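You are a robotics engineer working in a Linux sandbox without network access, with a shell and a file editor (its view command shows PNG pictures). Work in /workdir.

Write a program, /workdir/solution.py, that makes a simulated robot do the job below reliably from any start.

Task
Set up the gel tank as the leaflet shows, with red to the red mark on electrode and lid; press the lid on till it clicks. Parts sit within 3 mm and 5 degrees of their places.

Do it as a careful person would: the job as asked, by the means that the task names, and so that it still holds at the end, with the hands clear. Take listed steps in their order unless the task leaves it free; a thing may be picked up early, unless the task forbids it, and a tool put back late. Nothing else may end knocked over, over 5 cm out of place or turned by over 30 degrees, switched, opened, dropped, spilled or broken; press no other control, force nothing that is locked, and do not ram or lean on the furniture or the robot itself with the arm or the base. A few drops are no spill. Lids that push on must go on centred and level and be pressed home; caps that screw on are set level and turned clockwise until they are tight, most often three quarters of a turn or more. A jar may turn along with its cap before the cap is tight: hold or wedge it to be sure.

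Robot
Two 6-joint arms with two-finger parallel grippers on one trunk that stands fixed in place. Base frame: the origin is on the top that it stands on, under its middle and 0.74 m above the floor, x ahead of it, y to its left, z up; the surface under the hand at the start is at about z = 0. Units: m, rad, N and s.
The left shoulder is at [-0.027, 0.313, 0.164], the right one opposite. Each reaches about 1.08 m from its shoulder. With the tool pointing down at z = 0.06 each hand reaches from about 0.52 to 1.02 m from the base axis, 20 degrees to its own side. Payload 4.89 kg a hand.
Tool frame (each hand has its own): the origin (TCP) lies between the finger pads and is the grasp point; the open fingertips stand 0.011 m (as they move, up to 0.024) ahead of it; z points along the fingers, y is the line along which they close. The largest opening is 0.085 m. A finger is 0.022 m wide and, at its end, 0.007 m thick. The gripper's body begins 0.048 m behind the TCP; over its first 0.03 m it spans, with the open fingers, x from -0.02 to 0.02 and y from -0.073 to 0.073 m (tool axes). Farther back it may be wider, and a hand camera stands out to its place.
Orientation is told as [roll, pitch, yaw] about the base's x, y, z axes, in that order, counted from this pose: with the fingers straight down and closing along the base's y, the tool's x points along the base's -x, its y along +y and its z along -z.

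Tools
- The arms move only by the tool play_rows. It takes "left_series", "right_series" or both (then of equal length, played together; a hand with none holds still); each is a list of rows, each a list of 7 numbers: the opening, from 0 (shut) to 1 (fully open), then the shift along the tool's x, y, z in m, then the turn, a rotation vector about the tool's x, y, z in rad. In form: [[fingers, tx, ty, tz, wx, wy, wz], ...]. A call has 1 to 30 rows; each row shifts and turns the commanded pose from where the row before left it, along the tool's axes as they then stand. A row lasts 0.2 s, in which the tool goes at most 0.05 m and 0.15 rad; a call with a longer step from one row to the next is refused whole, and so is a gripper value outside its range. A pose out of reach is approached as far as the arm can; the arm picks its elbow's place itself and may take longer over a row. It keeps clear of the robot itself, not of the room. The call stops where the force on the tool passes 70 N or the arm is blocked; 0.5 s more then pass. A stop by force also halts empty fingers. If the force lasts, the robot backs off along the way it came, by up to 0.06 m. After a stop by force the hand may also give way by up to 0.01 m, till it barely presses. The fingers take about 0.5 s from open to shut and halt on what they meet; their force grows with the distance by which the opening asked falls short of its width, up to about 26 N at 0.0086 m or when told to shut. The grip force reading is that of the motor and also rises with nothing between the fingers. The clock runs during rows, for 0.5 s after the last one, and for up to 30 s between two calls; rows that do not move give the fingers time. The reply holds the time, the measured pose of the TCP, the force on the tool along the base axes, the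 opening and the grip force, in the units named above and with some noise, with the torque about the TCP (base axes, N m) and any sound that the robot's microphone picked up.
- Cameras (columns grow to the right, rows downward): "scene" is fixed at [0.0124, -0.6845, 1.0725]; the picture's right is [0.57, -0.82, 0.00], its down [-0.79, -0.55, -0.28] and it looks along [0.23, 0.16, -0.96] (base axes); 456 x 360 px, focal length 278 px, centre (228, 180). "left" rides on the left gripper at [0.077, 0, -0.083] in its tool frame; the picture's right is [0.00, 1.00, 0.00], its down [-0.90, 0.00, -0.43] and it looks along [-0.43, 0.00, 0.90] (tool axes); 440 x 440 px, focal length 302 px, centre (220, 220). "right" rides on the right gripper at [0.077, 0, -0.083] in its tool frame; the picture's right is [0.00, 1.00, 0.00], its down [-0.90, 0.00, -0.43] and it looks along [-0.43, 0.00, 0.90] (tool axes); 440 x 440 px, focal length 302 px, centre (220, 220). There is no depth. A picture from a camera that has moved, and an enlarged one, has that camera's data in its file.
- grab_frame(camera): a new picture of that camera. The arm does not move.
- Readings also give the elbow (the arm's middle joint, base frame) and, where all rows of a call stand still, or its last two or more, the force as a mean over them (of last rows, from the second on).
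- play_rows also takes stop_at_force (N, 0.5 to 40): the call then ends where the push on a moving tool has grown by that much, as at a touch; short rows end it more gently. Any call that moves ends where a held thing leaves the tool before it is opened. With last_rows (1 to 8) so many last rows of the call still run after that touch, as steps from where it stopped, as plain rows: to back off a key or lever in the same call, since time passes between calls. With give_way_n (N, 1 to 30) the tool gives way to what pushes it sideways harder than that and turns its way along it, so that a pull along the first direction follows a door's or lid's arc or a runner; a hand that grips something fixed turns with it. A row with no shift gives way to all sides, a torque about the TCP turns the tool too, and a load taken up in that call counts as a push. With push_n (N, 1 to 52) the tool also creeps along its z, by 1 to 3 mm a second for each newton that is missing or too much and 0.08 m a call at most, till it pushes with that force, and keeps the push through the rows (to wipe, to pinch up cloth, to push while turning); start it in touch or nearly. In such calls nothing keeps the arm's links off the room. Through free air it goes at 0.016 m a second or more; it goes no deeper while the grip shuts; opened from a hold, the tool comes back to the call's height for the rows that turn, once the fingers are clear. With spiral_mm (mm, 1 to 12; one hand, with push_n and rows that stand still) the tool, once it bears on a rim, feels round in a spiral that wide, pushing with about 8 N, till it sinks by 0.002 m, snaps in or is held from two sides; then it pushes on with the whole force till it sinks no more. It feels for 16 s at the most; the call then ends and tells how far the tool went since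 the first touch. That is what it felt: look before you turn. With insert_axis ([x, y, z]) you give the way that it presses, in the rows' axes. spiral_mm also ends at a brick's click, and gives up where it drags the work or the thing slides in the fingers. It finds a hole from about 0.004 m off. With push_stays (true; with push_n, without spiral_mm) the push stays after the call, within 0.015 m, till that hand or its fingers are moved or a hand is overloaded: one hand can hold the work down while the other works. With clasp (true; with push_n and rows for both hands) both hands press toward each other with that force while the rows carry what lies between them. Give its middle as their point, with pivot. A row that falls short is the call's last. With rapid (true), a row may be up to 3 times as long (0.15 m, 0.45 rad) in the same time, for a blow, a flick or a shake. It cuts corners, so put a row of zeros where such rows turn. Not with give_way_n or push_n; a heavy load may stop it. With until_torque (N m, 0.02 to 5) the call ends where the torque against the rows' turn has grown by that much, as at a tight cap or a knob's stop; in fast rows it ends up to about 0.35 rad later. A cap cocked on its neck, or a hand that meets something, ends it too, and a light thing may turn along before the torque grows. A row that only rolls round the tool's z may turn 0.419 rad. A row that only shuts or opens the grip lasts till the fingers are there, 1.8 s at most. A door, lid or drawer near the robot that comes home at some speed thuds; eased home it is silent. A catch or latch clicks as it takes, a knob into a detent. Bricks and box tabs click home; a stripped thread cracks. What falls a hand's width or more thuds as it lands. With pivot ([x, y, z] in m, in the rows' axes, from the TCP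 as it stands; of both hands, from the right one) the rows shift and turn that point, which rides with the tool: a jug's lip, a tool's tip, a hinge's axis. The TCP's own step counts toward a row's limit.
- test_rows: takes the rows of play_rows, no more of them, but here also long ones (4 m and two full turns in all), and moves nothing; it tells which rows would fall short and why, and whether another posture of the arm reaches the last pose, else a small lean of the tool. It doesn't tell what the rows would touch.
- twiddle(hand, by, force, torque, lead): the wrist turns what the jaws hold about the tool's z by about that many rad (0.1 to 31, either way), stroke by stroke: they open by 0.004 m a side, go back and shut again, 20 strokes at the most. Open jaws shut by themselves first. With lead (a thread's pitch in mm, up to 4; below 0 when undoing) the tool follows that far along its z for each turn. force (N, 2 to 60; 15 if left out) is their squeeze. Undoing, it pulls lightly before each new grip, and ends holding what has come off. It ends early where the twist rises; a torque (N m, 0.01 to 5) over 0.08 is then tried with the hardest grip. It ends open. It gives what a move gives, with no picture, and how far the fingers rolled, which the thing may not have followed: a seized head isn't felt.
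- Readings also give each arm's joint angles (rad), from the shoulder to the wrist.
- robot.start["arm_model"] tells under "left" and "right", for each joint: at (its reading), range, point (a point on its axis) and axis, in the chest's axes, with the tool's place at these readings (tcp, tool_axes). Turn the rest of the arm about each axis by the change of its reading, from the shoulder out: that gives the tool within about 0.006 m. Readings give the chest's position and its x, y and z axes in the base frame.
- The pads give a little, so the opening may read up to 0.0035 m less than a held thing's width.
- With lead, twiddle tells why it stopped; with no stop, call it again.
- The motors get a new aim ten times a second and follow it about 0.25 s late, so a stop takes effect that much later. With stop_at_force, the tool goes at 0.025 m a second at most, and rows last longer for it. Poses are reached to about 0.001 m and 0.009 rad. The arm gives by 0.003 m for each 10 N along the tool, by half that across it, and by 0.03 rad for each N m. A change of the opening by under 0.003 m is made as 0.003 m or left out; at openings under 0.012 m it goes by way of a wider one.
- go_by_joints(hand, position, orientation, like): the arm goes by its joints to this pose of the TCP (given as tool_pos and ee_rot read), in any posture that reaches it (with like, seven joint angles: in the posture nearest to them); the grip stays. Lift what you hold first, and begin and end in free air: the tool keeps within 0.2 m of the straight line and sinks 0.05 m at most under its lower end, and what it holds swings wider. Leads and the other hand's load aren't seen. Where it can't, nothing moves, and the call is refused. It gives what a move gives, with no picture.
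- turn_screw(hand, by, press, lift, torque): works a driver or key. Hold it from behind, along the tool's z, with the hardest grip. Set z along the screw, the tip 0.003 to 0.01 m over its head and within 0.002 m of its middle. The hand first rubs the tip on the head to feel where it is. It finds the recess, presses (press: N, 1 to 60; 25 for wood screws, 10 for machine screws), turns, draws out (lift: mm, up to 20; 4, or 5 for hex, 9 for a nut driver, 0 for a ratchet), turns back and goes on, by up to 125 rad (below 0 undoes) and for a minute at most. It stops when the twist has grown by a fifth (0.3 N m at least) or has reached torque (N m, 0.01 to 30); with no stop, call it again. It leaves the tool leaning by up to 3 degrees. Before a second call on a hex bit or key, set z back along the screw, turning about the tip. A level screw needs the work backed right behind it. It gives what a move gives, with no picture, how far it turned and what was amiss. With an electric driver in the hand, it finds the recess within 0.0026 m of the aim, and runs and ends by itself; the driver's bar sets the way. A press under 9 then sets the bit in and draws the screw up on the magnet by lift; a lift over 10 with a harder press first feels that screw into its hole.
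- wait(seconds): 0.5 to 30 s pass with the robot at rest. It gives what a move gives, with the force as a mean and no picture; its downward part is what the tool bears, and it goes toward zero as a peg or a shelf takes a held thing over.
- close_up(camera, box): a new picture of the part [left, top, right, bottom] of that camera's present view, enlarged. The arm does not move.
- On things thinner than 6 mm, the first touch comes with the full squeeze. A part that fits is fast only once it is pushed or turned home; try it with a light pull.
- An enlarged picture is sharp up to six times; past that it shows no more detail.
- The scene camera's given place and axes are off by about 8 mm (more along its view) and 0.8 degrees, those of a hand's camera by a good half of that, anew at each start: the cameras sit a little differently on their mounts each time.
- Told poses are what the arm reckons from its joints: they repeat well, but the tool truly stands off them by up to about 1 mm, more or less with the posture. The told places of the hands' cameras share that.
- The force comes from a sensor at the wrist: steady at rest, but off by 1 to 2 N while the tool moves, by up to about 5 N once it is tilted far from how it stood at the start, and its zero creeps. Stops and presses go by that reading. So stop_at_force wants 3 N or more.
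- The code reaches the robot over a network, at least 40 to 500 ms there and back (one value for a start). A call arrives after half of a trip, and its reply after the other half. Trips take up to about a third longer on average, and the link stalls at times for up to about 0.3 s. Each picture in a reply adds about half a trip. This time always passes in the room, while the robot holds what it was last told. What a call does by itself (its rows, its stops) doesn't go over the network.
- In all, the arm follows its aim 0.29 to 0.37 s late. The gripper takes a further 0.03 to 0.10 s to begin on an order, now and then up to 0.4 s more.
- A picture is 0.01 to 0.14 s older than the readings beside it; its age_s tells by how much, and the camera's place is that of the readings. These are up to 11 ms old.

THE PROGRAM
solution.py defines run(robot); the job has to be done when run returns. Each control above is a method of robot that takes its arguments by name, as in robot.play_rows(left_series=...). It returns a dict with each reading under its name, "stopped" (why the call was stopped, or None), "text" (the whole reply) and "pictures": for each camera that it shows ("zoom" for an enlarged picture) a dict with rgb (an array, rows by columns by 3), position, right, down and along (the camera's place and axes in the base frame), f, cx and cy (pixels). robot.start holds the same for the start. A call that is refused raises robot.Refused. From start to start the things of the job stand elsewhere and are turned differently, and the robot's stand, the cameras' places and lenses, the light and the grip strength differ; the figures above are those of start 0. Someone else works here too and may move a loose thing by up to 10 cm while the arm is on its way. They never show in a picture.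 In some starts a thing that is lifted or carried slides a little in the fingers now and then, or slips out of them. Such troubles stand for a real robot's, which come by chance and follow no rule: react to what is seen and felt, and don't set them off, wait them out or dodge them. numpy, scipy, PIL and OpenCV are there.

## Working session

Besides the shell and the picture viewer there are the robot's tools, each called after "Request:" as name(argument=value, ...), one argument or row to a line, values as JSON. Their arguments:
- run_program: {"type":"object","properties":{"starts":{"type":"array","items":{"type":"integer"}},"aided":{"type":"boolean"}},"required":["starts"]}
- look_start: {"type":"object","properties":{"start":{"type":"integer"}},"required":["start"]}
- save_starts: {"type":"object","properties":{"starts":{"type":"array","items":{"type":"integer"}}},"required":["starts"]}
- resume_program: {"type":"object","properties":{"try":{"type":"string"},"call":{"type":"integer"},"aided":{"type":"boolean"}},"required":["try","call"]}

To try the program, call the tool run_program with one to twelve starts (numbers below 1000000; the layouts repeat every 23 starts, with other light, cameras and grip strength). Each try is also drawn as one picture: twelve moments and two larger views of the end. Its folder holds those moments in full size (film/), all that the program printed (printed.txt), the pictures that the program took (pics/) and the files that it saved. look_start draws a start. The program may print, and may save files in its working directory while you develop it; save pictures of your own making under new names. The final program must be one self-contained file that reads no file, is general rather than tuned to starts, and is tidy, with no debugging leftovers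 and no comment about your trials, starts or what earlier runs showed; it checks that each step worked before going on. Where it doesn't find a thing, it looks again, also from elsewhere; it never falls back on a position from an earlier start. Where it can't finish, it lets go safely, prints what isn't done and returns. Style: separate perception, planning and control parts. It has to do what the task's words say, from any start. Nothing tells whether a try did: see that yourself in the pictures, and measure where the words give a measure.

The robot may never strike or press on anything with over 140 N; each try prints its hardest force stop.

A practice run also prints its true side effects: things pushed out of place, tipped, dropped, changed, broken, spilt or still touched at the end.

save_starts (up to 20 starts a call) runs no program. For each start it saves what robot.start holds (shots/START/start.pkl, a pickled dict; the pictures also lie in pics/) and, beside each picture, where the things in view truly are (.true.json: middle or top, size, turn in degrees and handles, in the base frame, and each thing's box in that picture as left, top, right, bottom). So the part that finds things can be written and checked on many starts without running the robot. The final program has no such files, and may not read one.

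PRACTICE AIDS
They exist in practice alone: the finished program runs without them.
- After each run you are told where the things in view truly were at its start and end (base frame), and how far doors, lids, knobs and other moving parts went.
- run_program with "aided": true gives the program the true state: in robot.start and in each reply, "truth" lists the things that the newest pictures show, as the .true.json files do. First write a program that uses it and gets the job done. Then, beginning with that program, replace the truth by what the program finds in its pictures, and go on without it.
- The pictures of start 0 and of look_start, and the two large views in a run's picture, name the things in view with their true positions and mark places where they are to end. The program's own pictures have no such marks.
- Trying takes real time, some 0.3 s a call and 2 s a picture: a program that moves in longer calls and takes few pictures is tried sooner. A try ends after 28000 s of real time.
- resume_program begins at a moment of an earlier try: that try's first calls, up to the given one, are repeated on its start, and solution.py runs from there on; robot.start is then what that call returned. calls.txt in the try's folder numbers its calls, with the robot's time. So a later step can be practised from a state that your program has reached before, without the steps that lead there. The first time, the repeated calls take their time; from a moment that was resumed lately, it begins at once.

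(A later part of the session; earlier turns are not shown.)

```bash
cd /workdir && for s in 6 11; do echo == $s; cut -c1-170 runs/014_start$s/trace.txt | grep -v "pic .* roam" | head -40; done; for s in 1 12; do echo == $s; awk '/slipped/{f=1} f' runs/014_start$s/trace.txt | cut -c1-150 | grep -vE " pic |> (lower|insert|take|plan|put_back)|force on the tool changed|accept tank" ; done
```

```text
== 6
   1.1 > survey #3
  15.7  accept leaflet 0.37/112 at [ 459.5 -452.    -0.2] 
  15.7  REJECT tank 0.54/393 at [ 272.1 -501.6    0. ] err [-6.9  2.4  0. ] yaw 18.1/18.0 tilt 0.0/0
  25.6  REJECT tank 0.54/393 at [ 272.1 -501.6    0. ] err [-6.9  2.4  0. ] yaw 18.1/18.0 tilt 0.0/0
  32.7  REJECT tank 0.50/502 at [ 272.  -501.7    0. ] err [-7.   2.3  0. ] yaw 18.1/18.0 tilt 0.0/0
  46.5  REJECT tank 0.50/502 at [ 272.  -501.7    0. ] err [-7.   2.3  0. ] yaw 18.1/18.0 tilt 0.0/0
  52.9  REJECT tank 0.48/520 at [ 272.  -501.7    0. ] err [-7.   2.3  0. ] yaw 18.1/18.0 tilt 0.0/0
  62.2  REJECT tank 0.48/520 at [ 272.  -501.7    0. ] err [-7.   2.3  0. ] yaw 18.1/18.0 tilt 0.0/0
  69.7  REJECT tank 0.46/547 at [ 272.  -501.7    0. ] err [-7.   2.3  0. ] yaw 18.1/18.0 tilt 0.0/0
  74.4  REJECT tank 0.40/671 at [ 272.3 -501.9    0. ] err [-6.7  2.1  0. ] yaw 17.8/18.0 tilt 0.0/0
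  87.2  REJECT tank 0.40/671 at [ 272.3 -501.9    0. ] err [-6.7  2.1  0. ] yaw 17.8/18.0 tilt 0.0/0
 102.6  REJECT tank 0.40/671 at [ 272.3 -501.9    0. ] err [-6.7  2.1  0. ] yaw 17.8/18.0 tilt 0.0/0
 110.8  REJECT tank 0.40/851 at [ 273.6 -505.9    0.1] err [-5.4 -1.9  0.1] yaw 18.5/18.0 tilt 0.0/0
 117.8  REJECT tank 0.40/877 at [ 273.7 -505.9    0.1] err [-5.3 -1.9  0.1] yaw 18.5/18.0 tilt 0.0/0
 117.8  !! Stuck not all things of the job were found
 117.8 > withdraw #36
 117.8  > put_back #36
 117.8 Traceback (most recent call last):
  File "solution.py", line 2142, in run
    _run(_Spy(robot))
    ~~~~^^^^^^^^^^^^^
  File "solution.py", line 1992, in run
    job.withdraw()
    ~~~~~~~~~~~~^^
  File "solution.py", line 2044, in g
    r = f(self, *a, **k)
  File "solution.py", line 1983, in withdraw
    self.look(self.outline("tank"), 0.3)
              ~~~~~~~~~~~~^^^^^^^^
  File "solution.py", line 1705, in outline
    return carry(self.places[thing], corners(SHAPES[thing].bounds + [[0], [margin]]))
                 ~~~~~~~~~~~^^^^^^^
KeyError: 'tank'

 117.8 cpu 16 calls 36 pics 14
== 11
   1.6 > survey #3
  16.6  accept leaflet 0.53/87 at [ 407.  -564.5   -0. ] 
  16.6  accept tank 0.74/378 at [ 110.4 -656.4    0.1] err [1.4 1.6 0.1] yaw 178.5/178.0 tilt 0.0/0
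  16.6  > calibrate tank #9
  27.9   pic 3 look
  30.2   pic 4 look
  35.1   pic 5 look
  37.7   pic 6 look
  39.7   pic 7 look
  39.7   = True mount [-0.4 -2.3  4.6] [ 1.3 -2.3 11.6] err [0.5 1.  0.6] yaw 177.7/178.0 tilt 0.0/0
  39.7  accept leaflet 0.43/85 moved 4.0mm 0.4deg err [ 2.2 -1.2 -0.4] yaw -89.6/-90.0 tilt 0.1/0
  39.7  accept plate rack 0.78/248 at [ 290.3 -289.9   -0. ] 
  39.7  > check_closely plate rack #20
  46.8   pic 8 look
  46.8   fill plate rack True [-0.5  0.8 -0. ] [('red e', 0.77, 'err [-0.1  0.8 -0.5] y'), ('first', 0.88, 'err [-0.4  0.8 -0. ] y'), ('secon', 0.92, 'err [-0.2  0.8 -0. 
  46.8   = True
  46.8  accept comb rack 0.82/147 at [ 179.3 -849.8    0.3] 
  46.8  > check_closely comb rack #22
  53.3   pic 9 look
  53.3   fill comb rack True [0.9 1.  0. ] [('purpl', 0.67, 'err [0.2 1.2 0.3] yaw '), ('yello', 0.78, 'err [0.6 1.2 0.3] yaw '), ('green', 0.92, 'err [-0.1  1.2  0.3] y'
  53.3   = True
  65.0  accept lid 0.59/565 at [ 301.7 -848.9    0.3] err [0.7 0.1 0.3] yaw -92.0/-92.0 tilt 0.0/0
  65.0  > check_closely lid #28
  70.7   pic 12 look
  70.7   accept lid 0.68/188 moved 0.9mm 0.2deg err [0.9 1.  0. ] yaw -91.9/-92.0 tilt 0.0/0
  70.7   = True
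  70.7  REJECT carrier 0.54/1345 at [ 351.7 -591.4    0.1] err [1.7 0.6 0.1] yaw 83.3/84.0 tilt 0.0/0
  77.5  REJECT carrier 0.52/1741 at [ 350.8 -591.3    0.2] err [0.8 0.7 0.2] yaw 83.2/84.0 tilt 0.0/0
  89.5  REJECT carrier 0.52/1741 at [ 350.8 -591.3    0.2] err [0.8 0.7 0.2] yaw 83.2/84.0 tilt 0.0/0
  99.3  REJECT carrier 0.52/1741 at [ 350.8 -591.3    0.2] err [0.8 0.7 0.2] yaw 83.2/84.0 tilt 0.0/0
 110.1  REJECT carrier 0.52/1741 at [ 350.8 -591.3    0.2] err [0.8 0.7 0.2] yaw 83.2/84.0 tilt 0.0/0
 117.5  REJECT carrier 0.50/2092 at [ 350.4 -590.7    0.2] err [0.4 1.3 0.2] yaw 83.3/84.0 tilt 0.0/0
 124.5  REJECT carrier 0.50/2092 at [ 350.4 -590.7    0.2] err [0.4 1.3 0.2] yaw 83.3/84.0 tilt 0.0/0
 129.6  REJECT carrier 0.50/2118 at [ 350.4 -590.7    0.2] err [0.4 1.3 0.2] yaw 83.3/84.0 tilt 0.0/0
 137.5  REJECT carrier 0.49/2509 at [ 353.  -591.1    0. ] err [3.  0.9 0. ] yaw 83.7/84.0 tilt 0.0/0
 149.7  REJECT carrier 0.49/2509 at [ 353.  -591.1    0. ] err [3.  0.9 0. ] yaw 83.7/84.0 tilt 0.0/0
 149.7  !! Stuck not all things of the job were found
 149.7 > withdraw #52
 149.7  > put_back #52
 168.3  pic 22 look
== 1
 226.6   !! Setback the second gate slipped out of the fingers
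 226.6  > search_for second gate #110
 232.8   > hunt second gate #114
 232.8    accept second gate 0.95/128 moved 2.2mm 1.3deg err [ 1.1 -0.6 -1. ] yaw 46.3/46.0 tilt 0.5/0
 232.8    = True
 243.9   accept second gate 0.93/218 moved 1.8mm 0.1deg err [ 0.3 -0.6  0.6] yaw 46.3/46.0 tilt 0.4/0
 243.9  NOT SEATED second gate [235.4 250.8 -22. ]
 243.9   = direct True pinch 0 merit 0.071 drop 0.0 tilt 0/0 tip [ 0.  -5.  22.5]
 248.1   accept second gate 0.97/47 moved 0.3mm 0.1deg err [ 0.6 -0.8  0.6] yaw 46.2/46.0 tilt 0.4/0
 263.9   in hand second gate 0.88/72 shift [-1.2 -0.2  0. ] [-0.7 -0.1 -0. ] err [ 0.9 -0.2  0.7] yaw 132.3/132.0 tilt 0.3/0
 273.5    = height 0.3
 278.4  accept second gate 0.83/44 moved 0.8mm 0.1deg err [ 1.  -0.7  1.4] yaw 132.8/133.0 tilt 0.1/0
 278.4  sits second gate [-0.   0.   0.8]
 278.4 > install purple comb #139
 278.4   = direct True pinch 0 merit 0.071 drop 0.0 tilt 0/0 tip [ 0.  -0.  21.5]
 284.5   accept purple comb 0.98/47 moved 0.5mm 0.4deg err [0.1 0.  0.2] yaw 45.0/45.0 tilt 0.0/0
 296.4     #148 play_rows STOP stopped in row 8 (left hand): the held thing left the tool; the commanded pose is now the measured one thud F [ 0.4  0.
 299.0   !! Setback the purple comb slipped out of the fingers
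 299.0  > search_for purple comb #148
 304.7   > hunt purple comb #152
 304.7    accept purple comb 0.83/139 moved 62.3mm 102.7deg err [ 1.3 -0.8  1.2] yaw -141.7/51.0 tilt 92.1/90
 304.7    = True
 315.8   accept purple comb 0.78/184 moved 1.4mm 0.6deg err [ 1.4 -0.2  0.1] yaw -145.2/51.0 tilt 91.4/90
 315.8   accept purple comb 0.78/184 moved 0.7mm 1.5deg err [ 1.3 -0.3 -0.1] yaw -174.2/51.0 tilt 90.0/90
 315.8  NOT SEATED purple comb [ 67.8 -95.7 -51.7]
 329.1   = direct False pinch 1 merit 0.038 drop 0.0 tilt 0/0 tip [-0.5  0.  33.2]
 338.6   accept purple comb 0.79/77 moved 0.3mm 0.2deg err [ 1.6 -0.6 -0.1] yaw -163.2/51.0 tilt 90.0/90
 350.9  > set_down #170
 352.4   in hand purple comb 0.82/110 shift [ 0.1 -0.  -0.2] [-0.   0.9 -0. ] err [0.8 0.9 0.2] yaw 58.1/58.0 tilt 88.8/89
 361.1    = height -0.1
 366.1  accept purple comb 0.80/77 moved 1.9mm 0.5deg err [ 1.2  0.1 -0.4] yaw -127.5/54.0 tilt 90.4/90
 366.1  NOT SEATED purple comb [  97.4 -101.1  -52. ]
 378.5   = direct False pinch 1 merit 0.037 drop 0.0 tilt 0/0 tip [-0.5  0.  33.2]
 389.4   accept purple comb 0.80/77 moved 0.3mm 0.0deg err [ 1.5 -0.  -0.3] yaw -127.5/54.0 tilt 90.4/90
 399.0     #193 play_rows STOP stopped in row 1 (left hand): the held thing left the tool; the commanded pose is now the measured one  F [0.5 0.5 1.3]
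 404.4   !! Setback the fingers missed the purple comb
 404.4  > search_for purple comb #195
 410.5   > hunt purple comb #199
 410.5    accept purple comb 0.86/129 moved 32.5mm 179.7deg err [ 0.2 -0.6  0.7] yaw -2.9/55.0 tilt 90.2/90
 410.5    = True
 421.1   accept purple comb 0.76/226 moved 0.7mm 0.6deg err [ 0.4 -0.2 -0.1] yaw 44.1/55.0 tilt 90.7/90
 421.1   accept purple comb 0.75/226 moved 0.4mm 0.8deg err [ 0.3 -0.6  0.1] yaw 7.8/55.0 tilt 90.0/90
 421.1  NOT SEATED purple comb [  65.4 -109.7  -51.5]
 432.9   = direct False pinch 1 merit 0.039 drop 0.0 tilt 0/0 tip [ 2.   0.  33.2]
 444.0   accept purple comb 0.82/77 moved 0.3mm 0.1deg err [ 0.6 -0.6  0.1] yaw 42.0/55.0 tilt 90.0/90
 455.8  > set_down #217
 457.7   in hand purple comb 0.81/110 shift [ 0.1  0.  -0.5] [ 0.  -0.9 -0. ] err [1.  0.1 0.9] yaw -163.5/-79.0 tilt 89.4/90
 466.3    = height 0.5
 471.3  accept purple comb 0.82/77 moved 1.9mm 0.7deg err [ 1.5  0.1 -0.3] yaw 43.3/38.0 tilt 90.7/90
 471.3  NOT SEATED purple comb [ 100.8 -121.   -51.9]
 483.7   = direct False pinch 1 merit 0.037 drop 0.0 tilt 1/0 tip [ 0.5  0.  33.2]
 494.2   accept purple comb 0.82/77 moved 0.2mm 0.0deg err [ 1.7  0.  -0.2] yaw 43.3/38.0 tilt 90.7/90
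 505.9  > set_down #240
 508.2   in hand purple comb 0.74/113 shift [ 0.4 -0.  -0.4] [-0.1 -1.1  0.1] err [ 1.3  0.5 -0.4] yaw -123.4/62.0 tilt 88.9/89
 516.8    = height -0.3
 522.2  accept purple comb 0.84/77 moved 0.8mm 0.4deg err [ 0.7 -0.7  0.1] yaw 31.7/39.0 tilt 90.3/90
 522.2  NOT SEATED purple comb [ -11.8 -117.9  -51.5]
 536.5   = direct False pinch 1 merit 0.039 drop 0.0 tilt 0/0 tip [ 2.   0.  33.2]
 549.0   accept purple comb 0.85/77 moved 0.1mm 0.0deg err [ 0.7 -0.6  0.1] yaw 31.7/39.0 tilt 90.3/90
 561.2  > set_down #263
 562.7   in hand purple comb 0.76/110 shift [-0.  -0.  -0.5] [-0.1 -0.7  0.1] err [1.1 1.1 0.4] yaw -149.7/41.0 tilt 89.2/89
 571.3    = height -0.1
 576.2  accept purple comb 0.85/77 moved 0.7mm 0.1deg err [ 0.9 -0.2  0.1] yaw 141.7/37.0 tilt 90.0/90
 576.2  NOT SEATED purple comb [  12.5 -118.9  -51.5]
 588.1   = direct False pinch 1 merit 0.039 drop 0.0 tilt 0/0 tip [ 2.   0.  33.2]
 598.8   accept purple comb 0.98/62 moved 0.5mm 0.1deg err [ 0.8 -0.6  0.1] yaw 142.8/37.0 tilt 90.0/90
 611.0  > set_down #286
 612.5   in hand purple comb 0.93/79 shift [ 0.3 -0.  -0.1] [-0.2 -0.5 -0.2] err [-0.1 -0.1  0.7] yaw -138.8/145.0 tilt 89.6/90
 619.9    = height -0.1
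 624.8  accept purple comb 0.99/62 moved 1.1mm 0.5deg err [ 0.9 -0.3 -0.1] yaw -137.2/32.0 tilt 89.5/90
 624.8  NOT SEATED purple comb [ -18.9 -112.9  -51.7]
 624.8  !! Stuck the purple comb could not be put in
 624.8 > withdraw #296
 628.4 END [('tank', [0.0, 0.0, 24.0], 0.0, 0), ('carrier', [-1.0, 1.0, 44.0], 0.0, 0), ('black electrode', [-98.0, 0.0, 48.0], 0.0, 0), ('red electro
 628.4 cpu 85 calls 298 pics 82
== 12
 190.8   !! Setback the first gate slipped out of the fingers
 190.8  > search_for first gate #96
 196.0   > hunt first gate #100
 196.0    accept first gate 0.97/128 moved 1.7mm 0.9deg err [ 0.1 -1.6 -0.5] yaw 45.5/46.0 tilt 0.6/0
 196.0    = True
 205.0   accept first gate 0.95/220 moved 1.1mm 0.2deg err [-0.8 -1.5  0. ] yaw 45.7/46.0 tilt 0.8/0
 205.0   REJECT first gate 0.50/206 moved 3.7mm 0.8deg err [-0.6 -1.3 -3.7] yaw 45.9/46.0 tilt 0.0/0
 205.0  NOT SEATED first gate [ 86.  138.9 -22.1]
 205.0   = direct True pinch 0 merit 0.070 drop 0.0 tilt 1/0 tip [ 0.   0.  22.5]
 208.7   accept first gate 0.79/47 moved 0.1mm 0.1deg err [-0.8 -1.6  0. ] yaw 45.6/46.0 tilt 0.8/0
 216.6     #114 play_rows STOP stopped in row 5 (left hand): the held thing left the tool; the commanded pose is now the measured one  F [ 0.2 -0.1 -0
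 218.2   !! Setback the first gate slipped out of the fingers
 218.2  > search_for first gate #114
 223.4   > hunt first gate #118
 223.4    accept first gate 0.97/132 moved 0.7mm 1.5deg err [-0.5 -0.8  0.1] yaw 44.7/45.0 tilt 0.8/0
 223.4    = True
 232.4   accept first gate 0.94/221 moved 0.7mm 0.9deg err [-0.8 -0.7  0. ] yaw 44.9/45.0 tilt 0.6/0
 232.4   REJECT first gate 0.53/205 moved 3.7mm 0.6deg err [-0.7 -0.6 -3.7] yaw 45.1/45.0 tilt 0.0/0
 232.4  NOT SEATED first gate [ 85.9 139.1 -22.2]
 232.4   = direct True pinch 0 merit 0.070 drop 0.0 tilt 1/0 tip [ 0.   0.  22.5]
 236.2   accept first gate 0.99/47 moved 0.3mm 0.0deg err [-1.1 -0.8  0. ] yaw 45.0/45.0 tilt 0.6/0
 249.7   in hand first gate 0.92/79 shift [0.5 0.5 0.3] [-0.2 -0.2 -0. ] err [ 0.1 -0.2  0.5] yaw 142.0/142.0 tilt 0.6/0
 256.6    = height 0.1
 260.8  accept first gate 0.99/44 moved 0.5mm 0.7deg err [-0.7 -1.1  0.2] yaw 141.9/142.0 tilt 0.6/0
 260.8  sits first gate [-0.7  0.2 -0. ]
 260.8 > install second gate #142
 260.8   = direct True pinch 0 merit 0.071 drop 0.0 tilt 0/0 tip [ 0.   0.  22.5]
 267.7   accept second gate 0.94/47 moved 0.4mm 0.2deg err [-0.9 -0.9  0.1] yaw 44.8/45.0 tilt 0.0/0
 281.5   in hand second gate 0.92/71 shift [ 0.3  1.1 -3.8] [-0.9 -0.  -0. ] err [-0.5 -0.3 -0.5] yaw 142.0/142.0 tilt 1.4/1
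 289.2    = height -0.3
 293.4  accept second gate 0.87/44 moved 1.3mm 0.2deg err [-1.4 -1.7  1.6] yaw 142.1/142.0 tilt 0.2/0
 293.4  sits second gate [-0.1 -0.1  1.3]
 293.4 > install purple comb #161
 293.4   = direct True pinch 0 merit 0.072 drop 0.0 tilt 0/0 tip [ 0.  -0.  21.5]
 299.1   accept purple comb 0.98/47 moved 0.9mm 0.5deg err [-0.6 -0.   0.2] yaw 44.8/45.0 tilt 0.0/0
 313.3   in hand purple comb 0.88/48 shift [-0.1 -0.6 -0.4] [ 0.1 -0.  -0. ] err [-0.2 -0.8 -0.4] yaw -37.9/-38.0 tilt 0.4/0
 321.2    = height -0.9
 325.4  accept purple comb 0.97/47 moved 1.1mm 0.2deg err [-0.2 -0.4 -0.7] yaw -37.5/-37.0 tilt 0.2/0
 325.4  sits purple comb [ 0.2  0.3 -1.1]
 325.4 > install yellow comb #180
 325.4   = direct True pinch 0 merit 0.072 drop 0.0 tilt 0/0 tip [ 0.  -0.  21.5]
 331.4   accept yellow comb 0.99/47 moved 0.3mm 0.5deg err [-0.4 -0.9  0.2] yaw 44.7/45.0 tilt 0.0/0
 341.1     #189 play_rows STOP stopped in row 13 (left hand): the held thing left the tool; the commanded pose is now the measured one thud F [ 0.9  0
 344.3   !! Setback the yellow comb slipped out of the fingers
 344.3  > search_for yellow comb #189
 349.6   > hunt yellow comb #193
 349.6    accept yellow comb 0.81/124 moved 71.0mm 154.1deg err [ 0.2 -0.2 -0.4] yaw -48.6/-38.0 tilt 92.0/90
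 349.6    = True
 358.7   accept yellow comb 0.82/210 moved 1.3mm 1.9deg err [-0.  -0.7 -0.8] yaw -95.3/-38.0 tilt 90.1/90
 358.7   accept yellow comb 0.81/210 moved 0.1mm 0.2deg err [-0.1 -0.7 -0.6] yaw -84.3/-38.0 tilt 90.0/90
 358.7  NOT SEATED yellow comb [ -17.  -108.4  -52. ]
 368.4   = direct False pinch 1 merit 0.038 drop 0.0 tilt 0/0 tip [ 0.5  0.  33.2]
 377.4   accept yellow comb 0.98/62 moved 0.3mm 0.0deg err [ 0.  -0.4 -0.6] yaw -116.1/-38.0 tilt 90.0/90
 387.1  > set_down #211
 388.7   in hand yellow comb 0.91/79 shift [-0.9 -0.  -0. ] [ 0.1 -0.3  0.1] err [ 0.3 -0.4  0.4] yaw 122.6/136.0 tilt 89.8/90
 395.5    = height 0.2
 399.8  accept yellow comb 0.99/62 moved 1.4mm 0.6deg err [-0.2 -0.3 -0.9] yaw -179.5/-21.0 tilt 89.6/90
 399.8  NOT SEATED yellow comb [  29.3 -193.1  -52.2]
 410.3   = direct False pinch 1 merit 0.038 drop 0.0 tilt 0/0 tip [ 0.5  0.  33.2]
 419.3   accept yellow comb 0.99/62 moved 0.1mm 0.0deg err [-0.3 -0.3 -0.9] yaw -179.6/-21.0 tilt 89.6/90
 428.9  > set_down #234
 430.9   in hand yellow comb 0.88/83 shift [ 0.2  0.7 -0.3] [-0.  -0.3  0. ] err [-0.2 -0.5 -0.8] yaw 160.1/138.0 tilt 89.5/90
 438.1    = height -0.9
 442.2  accept yellow comb 0.99/62 moved 1.0mm 0.4deg err [ 0.1 -0.5 -0.8] yaw 140.4/-46.0 tilt 89.6/90
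 442.2  NOT SEATED yellow comb [ -58.9 -129.6  -52.1]
 450.6   = direct False pinch 1 merit 0.038 drop 0.0 tilt 0/0 tip [ 0.5  0.  33.2]
 460.2   accept yellow comb 0.99/62 moved 0.1mm 0.0deg err [ 0.1 -0.7 -0.7] yaw 140.4/-46.0 tilt 89.6/90
 469.8  > set_down #257
 471.8   in hand yellow comb 0.92/83 shift [0.9 0.4 0. ] [ 0.  -0.4  0. ] err [ 0.  -0.9 -0.1] yaw 167.2/113.0 tilt 89.7/90
 478.9    = height -0.3
 483.0  accept yellow comb 0.99/62 moved 1.4mm 0.5deg err [-0.2 -0.8 -0.8] yaw 155.3/-44.0 tilt 89.5/90
 483.0  NOT SEATED yellow comb [-185.6 -105.4  -52.2]
 498.8   = direct False pinch 1 merit 0.038 drop 0.0 tilt 1/0 tip [ 0.5  0.  33.2]
 507.9   accept yellow comb 0.85/77 moved 0.6mm 0.3deg err [-0.7 -1.  -0.8] yaw 155.0/-44.0 tilt 89.5/90
 518.2  > set_down #281
 520.8   in hand yellow comb 0.74/109 shift [-0.3  0.  -0.2] [ 0.2 -0.2 -0.1] err [0.1 0.  0. ] yaw 148.0/-168.0 tilt 89.9/90
 527.8    = height 0.1
 532.0  accept yellow comb 0.87/77 moved 0.7mm 0.7deg err [-0.8 -1.3 -0.3] yaw -35.6/-38.0 tilt 90.7/90
 532.0  NOT SEATED yellow comb [-202.3 -266.5  -51.6]
 542.8   = direct False pinch 1 merit 0.037 drop 0.0 tilt 1/0 tip [ 0.5  0.  33.2]
 554.1   accept yellow comb 0.86/77 moved 0.1mm 0.0deg err [-0.8 -1.5 -0.3] yaw -35.6/-38.0 tilt 90.7/90
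 562.6  > set_down #303
 562.6     #304 play_rows STOP stopped in row 5 (left hand): the held thing left the tool; the commanded pose is now the measured one  F [ 0.4 -0.2 -0
 564.3   !! Setback the yellow comb slipped out of the fingers
 564.3  > search_for yellow comb #304
 569.0   > hunt yellow comb #308
 569.0    accept yellow comb 0.88/134 moved 67.8mm 147.8deg err [-0.5 -0.4 -1.4] yaw 23.6/-42.0 tilt 91.5/90
 569.0    = True
 578.2   accept yellow comb 0.84/195 moved 1.2mm 4.1deg err [-1.4 -0.5 -0.5] yaw 116.7/-42.0 tilt 89.5/90
 578.2   accept yellow comb 0.81/214 moved 0.4mm 0.6deg err [-1.4 -0.5 -0.3] yaw 139.8/-42.0 tilt 90.0/90
 578.2  NOT SEATED yellow comb [-174.2 -206.9  -51.6]
 591.7   = direct False pinch 1 merit 0.038 drop 0.0 tilt 0/0 tip [-0.5  0.  33.2]
 601.2   accept yellow comb 0.89/77 moved 0.6mm 0.1deg err [-0.8 -0.4 -0.3] yaw 150.5/-42.0 tilt 90.0/90
 611.0  > set_down #326
 613.6   in hand yellow comb 0.77/114 shift [-0.6 -0.  -0.1] [-0.1 -0.3 -0. ] err [-0.1  0.   0.3] yaw -39.0/56.0 tilt 90.4/90
 620.5    = height 0.1
 624.7  accept yellow comb 0.89/77 moved 1.7mm 0.3deg err [-0.2 -0.2 -0.4] yaw -73.3/-60.0 tilt 90.3/90
 624.7  NOT SEATED yellow comb [-196.5  -83.   -51.8]
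 624.7  !! Stuck the yellow comb could not be put in
 624.7 > withdraw #337
 628.1 END [('tank', [0.0, 0.0, 24.0], 0.0, 0), ('carrier', [0.0, 0.0, 44.0], 0.0, 0), ('black electrode', [-97.0, 1.0, 48.0], -1.0, 0), ('red electro
 628.1 cpu 95 calls 339 pics 93
```

```bash
cd /workdir; ls; ls src dev runs | head -120; wc -l src/*; cat dev/build.sh
```

```text
dev
old
pics
runs
shots
solution.py
src
start0
dev:
aided1.py
base0.py
build.sh
cal_010_start1.pkl
cal_010_start6.pkl
cal_011_start0.pkl
cal_011_start10.pkl
cal_011_start11.pkl
cal_011_start12.pkl
cal_011_start13.pkl
cal_011_start2.pkl
cal_011_start3.pkl
cal_011_start4.pkl
cal_011_start5.pkl
cal_011_start7.pkl
cal_011_start8.pkl
cal_011_start9.pkl
e1.py
e2.py
e3.py
e4.py
env.py
feas.py
lay.py
leaf.py
leaf2.py
logs.py
m.png
m1.py
m2.png
m2.py
m3.py
m4.py
mast.py
meas.py
mont.py
mos.py
ortho.py
p1.py
p2.py
p3.py
p4.py
p5.py
p6.py
p7.py
p8.py
p9.py
q.pkl
q2.pkl
q3.pkl
show.py
showlog.py
sub.py
t1.py
t2.py
t3.py
t4.py
t5.py
t6.py
t7.py
wrap.py

runs:
002_start1
004_start1
005_start1
006_start1
008_start1
009_start1
009_start6
010_start1
010_start6
011_start0
011_start10
011_start11
011_start12
011_start13
011_start2
011_start3
011_start4
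011_start5
011_start7
011_start8
011_start9
012_start13
013_start0
013_start3
014_start0
014_start1
014_start10
014_start11
014_start12
014_start2
014_start4
014_start5
014_start6
014_start7
014_start8
014_start9

src:
00_head.py
10_geometry.py
20_parts.py
30_perception.py
35_scene.py
40_arm.py
45_planner.py
50_hand.py
60_job.py
   12 src/00_head.py
   77 src/10_geometry.py
  276 src/20_parts.py
  361 src/30_perception.py
  217 src/35_scene.py
  173 src/40_arm.py
  390 src/45_planner.py
  100 src/50_hand.py
  387 src/60_job.py
 1993 total
#!/bin/bash
# usage: build.sh            -> final program
#        build.sh dev [expr] -> with logging wrapper; expr(r) gives the parts to drop on purpose
cd /workdir; cat src/*.py > solution.py
if [ "$1" = dev ]; then cat dev/wrap.py >> solution.py; echo "CHOOSE = lambda r: ${2:-[]}" >> solution.py; fi
python3 -c "exec(open('solution.py').read())" && wc -l solution.py
```

```bash
cd /workdir; cat src/00_head.py src/10_geometry.py src/20_parts.py
```

```text
"""Sets up a gel tank: electrodes, carrier, casting gates, combs and lid."""

import itertools
from dataclasses import dataclass
from functools import cache, cached_property

import cv2
import numpy as np
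from scipy.optimize import least_squares, linear_sum_assignment
from scipy.spatial.transform import Rotation

MM = 1e-3


# ---------------------------------------------------------------------------
# Geometry
# ---------------------------------------------------------------------------

def rot(axis, angle):
    """Turn about the x, y or z axis (0, 1, 2); a list of angles gives a stack."""
    angle = np.asarray(angle, float)
    c, s = np.cos(angle), np.sin(angle)
    i, j = (axis + 1) % 3, (axis + 2) % 3
    m = np.zeros(angle.shape + (3, 3))
    m[..., axis, axis] = 1.0
    m[..., i, i], m[..., j, j], m[..., j, i], m[..., i, j] = c, c, s, -s
    return m


def frame(position=(0.0, 0.0, 0.0), axes=np.eye(3)):
    m = np.eye(4)
    m[:3, :3], m[:3, 3] = axes, position
    return m


def flat_frame(x, y, yaw=0.0, z=0.0):
    return frame((x, y, z), rot(2, yaw))


def turned(axis, angle):
    return frame(axes=rot(axis, angle))


def twist_frame(twist):
    """Frame from a shift and a rotation vector."""
    return frame(twist[:3], cv2.Rodrigues(np.array(twist[3:], float))[0])


def turn_vector(axes):
    return Rotation.from_matrix(axes).as_rotvec()


def inverse(m):
    return frame(-m[:3, :3].T @ m[:3, 3], m[:3, :3].T)


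def carry(m, points):
    return np.asarray(points) @ m[:3, :3].T + m[:3, 3]


def raised(m, height):
    return frame((0.0, 0.0, height)) @ m


def yaw_of(m):
    return np.arctan2(m[1, 0], m[0, 0])


def wrap(angle):
    return (angle + np.pi) % (2 * np.pi) - np.pi


def unit(v):
    return v / (np.linalg.norm(v, axis=-1, keepdims=True) + 1e-12)


def apart(a, b):
    """Distance and angle between two frames."""
    return (np.linalg.norm(a[:3, 3] - b[:3, 3]),
            np.linalg.norm(turn_vector(a[:3, :3].T @ b[:3, :3])))


def between(a, b, step, turn):
    """Frames on the straight way from a (left out) to b."""
    distance, angle = apart(a, b)
    count = int(max(1, np.ceil(distance / step), np.ceil(angle / turn)))
    spin = turn_vector(a[:3, :3].T @ b[:3, :3])
    return [frame(a[:3, 3] + (b[:3, 3] - a[:3, 3]) * t, a[:3, :3] @ cv2.Rodrigues(spin * t)[0])
            for t in np.arange(1, count + 1) / count]


# ---------------------------------------------------------------------------
# The things of the job, measured in mm. Each has its origin under its middle
# and z up; the tank's and the lid's x points to the red end, a plate's x
# through its faces.
# ---------------------------------------------------------------------------

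CHANNELS = (None, "any", "light", "dark", "warm", "red", "orange", "yellow", "green", "blue", "purple")
SIDES = (-1, 1)


def span(extent):
    """A range as (low, high); a single number n stands for -n..n."""
    return (-extent, extent) if np.isscalar(extent) else tuple(sorted(extent))


def block(x, y, z):
    """A box as its middle and its half sizes, in m."""
    spans = np.array([span(x), span(y), span(z)]) * MM
    return np.array([spans.mean(axis=1), (spans[:, 1] - spans[:, 0]) / 2])


def corners(box):
    return box[0] + box[1] * np.array(list(itertools.product(SIDES, repeat=3)))


def rectangle(u, v):
    (u0, u1), (v0, v1) = span(u), span(v)
    return [(u0, v0), (u1, v0), (u1, v1), (u0, v1)]


def circle(u, radius):
    return [(u + radius * np.cos(a), radius * np.sin(a)) for a in np.arange(16) * np.pi / 8]


def prism(outline, extent, rim="any", crease="any", axis=2, step=3.0, foot=True, rounding=0.0):
    """Points on the edges of an anticlockwise outline drawn out along an axis.

    Each row holds a point, the normals of the two faces that meet there, the channels
    in which the edge shows with one and with both faces in view, and its radius.
    """
    outline, (low, high), rows = np.array(outline, float), span(extent), []
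    sides = np.roll(outline, -1, axis=0) - outline
    normals = np.c_[unit(sides[:, ::-1] * (1, -1)), np.zeros(len(sides))]

    def add(start, end, first, second):
        count = max(int(round(np.linalg.norm(end - start) / step)), 1 if len(outline) > 4 else 3)
        for t in (np.arange(count) + 0.5) / count:
            rows.append([(start + t * (end - start)) * MM, first, second])

    for i, (point, side) in enumerate(zip(outline, sides)):
        for level, facing in ((high, 1), (low, -1))[:1 + foot]:
            add(np.r_[point, level], np.r_[point + side, level], normals[i], (0, 0, facing))
        if high > low and np.cross(normals[i - 1], normals[i])[2] > 0:
            add(np.r_[point, low], np.r_[point, high], normals[i - 1], normals[i])
    rows = np.roll(np.array(rows), axis + 1, axis=2).reshape(-1, 9)
    return np.c_[rows, np.tile((CHANNELS.index(rim), CHANNELS.index(crease), rounding * MM), (len(rows), 1))]


def rim_probes(channel, x, y, z, margin, count):
    """Probes across the outline of a rectangle: (channel, point inside, point outside)."""
    long = [(channel, (u, s * (y - margin), z), (u, s * (y + margin), z))
            for s in SIDES for u in np.linspace(-x + 2 * margin, x - 2 * margin, count)]
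    return long + [(channel, (s * (x - margin), v, z), (s * (x + margin), v, z))
                   for s in SIDES for v in (-y / 2, y / 2)]


@dataclass(frozen=True, eq=False)
class Pinch:
    """A piece of a part that the fingers can close on, along one of the part's axes."""
    piece: np.ndarray
    axis: int
    opening: float
    penalty: float = 0.0

    @property
    def width(self):
        return 2 * self.piece[1, self.axis]


@dataclass(frozen=True, eq=False)
class Shape:
    solids: list                # boxes that make up the thing
    edges: np.ndarray           # rows of prism()
    probes: list = ()           # contrasts that tell it from above, see rim_probes()
    enough: float = 0.0         # the probes' least sum where the thing stands
    sure: float = 0.55          # least share of its edges that pictures must bear out
    paints: list = ()           # (box, channel, weight) for telling it in any attitude
    pinches: list = ()
    rests: list = ()            # attitudes in which it may be put down on the bench
    twins: list = ()            # turns about its middle that leave it looking the same
    entry: float = 0.0          # how far over its seat it first meets its guides
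    clear: bool = False         # hides nothing that lies behind it

    @cached_property
    def hull(self):
        return np.vstack([corners(box) for box in self.solids])

    @cached_property
    def bounds(self):
        return block(*(np.c_[self.hull.min(axis=0), self.hull.max(axis=0)] / MM))

    def alike(self, pose):
        """The frames that stand for the same placing as this one."""
        middle = frame(self.bounds[0])
        return [pose] + [pose @ middle @ twin @ inverse(middle) for twin in self.twins]


UPRIGHT, HALF_TURN = np.eye(4), turned(2, np.pi)
LYING = [turned(1, s * np.pi / 2) for s in SIDES]


def tank_shape():
    solids = [block(125, 50, (0, 10)), block(106, 32, (10, 14)), block(63.5, 28.5, (14, 26))]
    base = prism(rectangle(125, 50), (1, 10), "dark", None, step=5, rounding=1.5)
    edges = [base[np.abs(np.abs(base[:, 0]) - 90 * MM) > 27 * MM],     # not beside the labels
             prism(rectangle(111.2, 37.1), (40, 40), "blue", None, step=5, foot=False),
             prism(rectangle(63.5, 28.5), (26, 26), "light", "light", step=5, foot=False)]
    probes = rim_probes("dark", 125, 50, 10, 7, 4)
    for s in SIDES:
        solids += [block(106, (s * 28.5, s * 32), (10, 48)), block((s * 102.5, s * 106), 32, (10, 48)),
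                   block(111, (s * 32, s * 37), (35, 40)), block((s * 106, s * 111), 37, (35, 40))]
        solids += [block((t * x - 1.75, t * x + 1.75), (s * 24, s * 28.5), (14, 46))
                   for t in SIDES for x in (52.3, 62.3, 92)]
        probes += [("red", (x, s * 43, 10), (-x, s * 43, 10)) for x in (75, 90, 105)]
        probes += [("light", (s * 45, y, 26), (s * 85, y, 14)) for y in (-12, 12)]
        probes += [("blue", (s * 85, y, 14), (s * 30, y, 26)) for y in (-12, 12)]
    labels = [(block((67, 113), (s * 40, s * 47), (10, 10.5)), "red", 1) for s in SIDES]
    return Shape(solids, np.vstack(edges), probes, 12, paints=labels + [(block(125, 50, (0, 10)), "black", 1)])


def rack_shape(length, solids, slots, colours):
    probes = rim_probes("dark", length, 31, 4, 7, 3)
    probes += [(colour, (x, s * y, 45), (x, s * 60, 4))
               for colour in colours for x in slots for s in SIDES for y in (8, 20)]
    solids = [block(length, 31, (0, 4))] + solids
    return Shape(solids, prism(rectangle(length, 31), (0, 4), "dark", None, step=4), probes, 17,
                 paints=[(box, "black", 1) for box in solids], twins=[HALF_TURN])


def plate_pinches(thickness, z, opening):
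    body = block(thickness / 2, 28, z)
    return [Pinch(body, 0, opening), Pinch(body, 1, 0.070, 0.02)]


def electrode_shape(channel):
    body, pin = block(4, 28, (0, 52)), block(2.3, 2.3, (52, 67))
    edges = [prism(rectangle(4, 28), (0, 52), channel if channel == "red" else "any"),
             prism(circle(0, 3.8), (52, 53.5), "yellow", None),
             prism(circle(0, 2), (54, 65.5), "yellow", None, step=2, foot=False)]
    return Shape([body, pin], np.vstack(edges), paints=[(body, channel, 1), (pin, "yellow", 6)],
                 pinches=plate_pinches(8, (0, 52), 0.026) + [Pinch(body, 2, 0.085, 0.04)],
                 rests=[UPRIGHT] + LYING, twins=[HALF_TURN], entry=0.034)


def gate_shape():
    body = block(3, 28, (0, 42))
    return Shape([body], prism(rectangle(3, 28), (0, 42), "orange"), paints=[(body, "orange", 1)],
                 pinches=plate_pinches(6, (0, 42), 0.022) + [Pinch(body, 2, 0.056, 0.04)],
                 rests=[UPRIGHT] + LYING, twins=[turned(axis, np.pi) for axis in range(3)], entry=0.022)


def comb_shape(channel):
    spine, teeth = block(2.5, 28, (22.5, 44)), block(1, 22.5, (0, 22.5))
    return Shape([spine, teeth], prism(rectangle(2.5, 28), (22.5, 44), channel),
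                 paints=[(spine, channel, 1), (teeth, channel, 0.5)],
                 pinches=plate_pinches(5, (22.5, 44), 0.019) + [Pinch(block(1, 22.5, (0, 44)), 2, 0.058, 0.05)],
                 rests=LYING, twins=[HALF_TURN], entry=0.030)


def carrier_shape():
    notches = [(x + dx, z) for x in (28, 0, -28)
               for dx, z in ((5, 36), (2.8, 33), (2.8, 28.5), (-2.8, 28.5), (-2.8, 33), (-5, 36))]
    wall = [(z, x) for x, z in [(-50, 0), (50, 0), (50, 36)] + notches + [(-50, 36)]][::-1]
    floor = block(50, 28, (0, 4))
    solids, edges, probes = [floor], [prism(rectangle(50, 23), (0, 4))], []
    pinches = [Pinch(block(50, 28, (0, 36)), 1, 0.074), Pinch(block(50, 19, (0, 4)), 2, 0.022, 0.04)]
    for s in SIDES:
        y = (s * 23, s * 28)
        solids += [block(50, y, (0, 28.5))]
        solids += [block((t * a, t * b), y, (28.5, 36)) for t in SIDES for a, b in ((4, 24), (32, 50))]
        edges += [prism(wall, y, axis=1)]
        probes += [("light", (t * x, s * 25.5, 36), (t * x, s * beside, 36))
                   for t in SIDES for x in (10, 18, 38, 46) for beside in (18, 33)]
        probes += [("light", (x + dx, s * 25.5, 36), (x, s * 25.5, 36))
                   for x in (-28, 0, 28, -55, 55) for dx in (-11, 11) if abs(x + dx) < 50]
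        pinches += [Pinch(block(50, y, (4, 36)), 1, 0.024, 0.015)]
    return Shape(solids, np.vstack(edges), probes, 30, pinches=pinches, rests=[UPRIGHT] + LYING,
                 twins=[HALF_TURN], entry=0.022)


def lid_shape():
    handle = block(25, 7, (46, 64))
    sockets = [block((s * 91, s * 105), 7, (46, 56)) for s in SIDES]
    edges = [prism(rectangle(111, 37), (0, 46), step=8),
             prism(rectangle(24.8, 7), (46, 64), "dark", None, step=2.5, rounding=1.8),
             prism(circle(-98, 8.8), (46, 56), "dark", None),
             prism(circle(98, 8.8), (46, 56), "red", None)]
    probes = [("warm", outside, inside) for _, inside, outside in rim_probes(None, 111, 37, 46, 12, 3)]
    probes += [("dark", (x, 0, 64), (x, s * 22, 46)) for s in SIDES for x in (-18, 0, 18)]
    probes += [("dark", (s * 18, 0, 64), (s * x, 0, 46)) for s in SIDES for x in (45, 70)]
    probes += [(channel, (x, 0, 54), (x + dx, s * dy, 46)) for channel, x in (("dark", -98), ("red", 98))
               for s in SIDES for dx, dy in ((0, 22), (-0.2 * x, 18), (-0.3 * x, 5))]
    return Shape([block(111, 37, (0, 46)), handle] + sockets, np.vstack(edges), probes, 20, 0.45,
                 paints=[(handle, "black", 1), (sockets[0], "black", 1), (sockets[1], "red", 2)],
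                 pinches=[Pinch(handle, 1, 0.040), Pinch(handle, 0, 0.070, 0.012)],
                 rests=[UPRIGHT], entry=0.041, clear=True)


# A leaflet's origin is the middle of its lower front edge; its face leans back along y.
LEAFLET_WIDTH, LEAFLET_SIDE = 420, [(0, 0), (193, 0), (155, 265)]


def leaflet_shape():
    x, slope = LEAFLET_WIDTH / 2, np.r_[0, LEAFLET_SIDE[2]]
    probes = [("warm", np.r_[u, 0, 0] + 0.05 * slope, (u, -18, 0)) for u in np.linspace(20 - x, x - 20, 10)]
    probes += [("warm", np.r_[s * (x - 14), 0, 0] + t * slope, np.r_[s * (x + 18), 0, 0] + t * slope)
               for s in SIDES for t in (0.05, 0.2, 0.35, 0.5, 0.7, 0.9)]
    edges = prism(LEAFLET_SIDE, x, "warm", "warm", axis=0, step=8)
    on_face = np.abs(edges[:, 1:3] @ unit(slope[:0:-1] * (1, -1))) < MM
    steps = [block(x, (t * slope[1], 193 - 38 * t), (t * slope[2], (t + 0.1) * slope[2])) for t in np.arange(10) / 10]
    return Shape(steps, edges[on_face], probes, 12, 0.35, clear=True)


PLATE_SLOTS, COMB_SLOTS = (-63, -21, 21, 63), (-42, 0, 42)
SHAPES = {
    "leaflet": leaflet_shape(),
    "tank": tank_shape(),
    "plate rack": rack_shape(
        87, [block((x + s * 4.3, x + s * 8.3), 28, (4, 16)) for x in PLATE_SLOTS for s in SIDES],
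        PLATE_SLOTS, ("red", "orange")),
    "comb rack": rack_shape(
        72, [block(59, (s * 23, s * 28), (4, 28.5)) for s in SIDES]
        + [block((s * a, s * b), (t * 23, t * 28), (28.5, 36))
           for s in SIDES for t in SIDES for a, b in ((4, 38), (46, 59))],
        COMB_SLOTS, ("yellow", "purple", "green")),
    "red electrode": electrode_shape("red"),
    "black electrode": electrode_shape("black"),
    "carrier": carrier_shape(),
    "first gate": gate_shape(),
    "second gate": gate_shape(),
    "purple comb": comb_shape("purple"),
    "yellow comb": comb_shape("yellow"),
    "green comb": comb_shape("green"),
    "lid": lid_shape(),
}

# Each rack's slots, the height at which parts stand in them, and the parts that it keeps.
RACKS = {
    "plate rack": (PLATE_SLOTS, 4, ("red electrode", "first gate", "second gate", "black electrode")),
    "comb rack": (COMB_SLOTS, 6, ("purple comb", "yellow comb", "green comb")),
}

# The leaflet's steps in their order: each part and its seat (x, z) in the tank.
SEATS = {
    "red electrode": (98, 14),
    "black electrode": (-98, 14),
    "carrier": (0, 26),
    "first gate": (57.3, 26),
    "second gate": (-57.3, 26),
    "purple comb": (28, 32),
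    "yellow comb": (0, 32),
    "green comb": (-28, 32),
    "lid": (0, 40),
}


def seat_of(thing, tank):
    x, z = SEATS[thing]
    return tank @ frame((x * MM, 0.0, z * MM))


def finger_reach(gap):
    """How far the fingertips stand ahead of the TCP at an opening."""
    return 0.0243 - 0.0133 * ((gap - 0.015) / 0.070) ** 2
```

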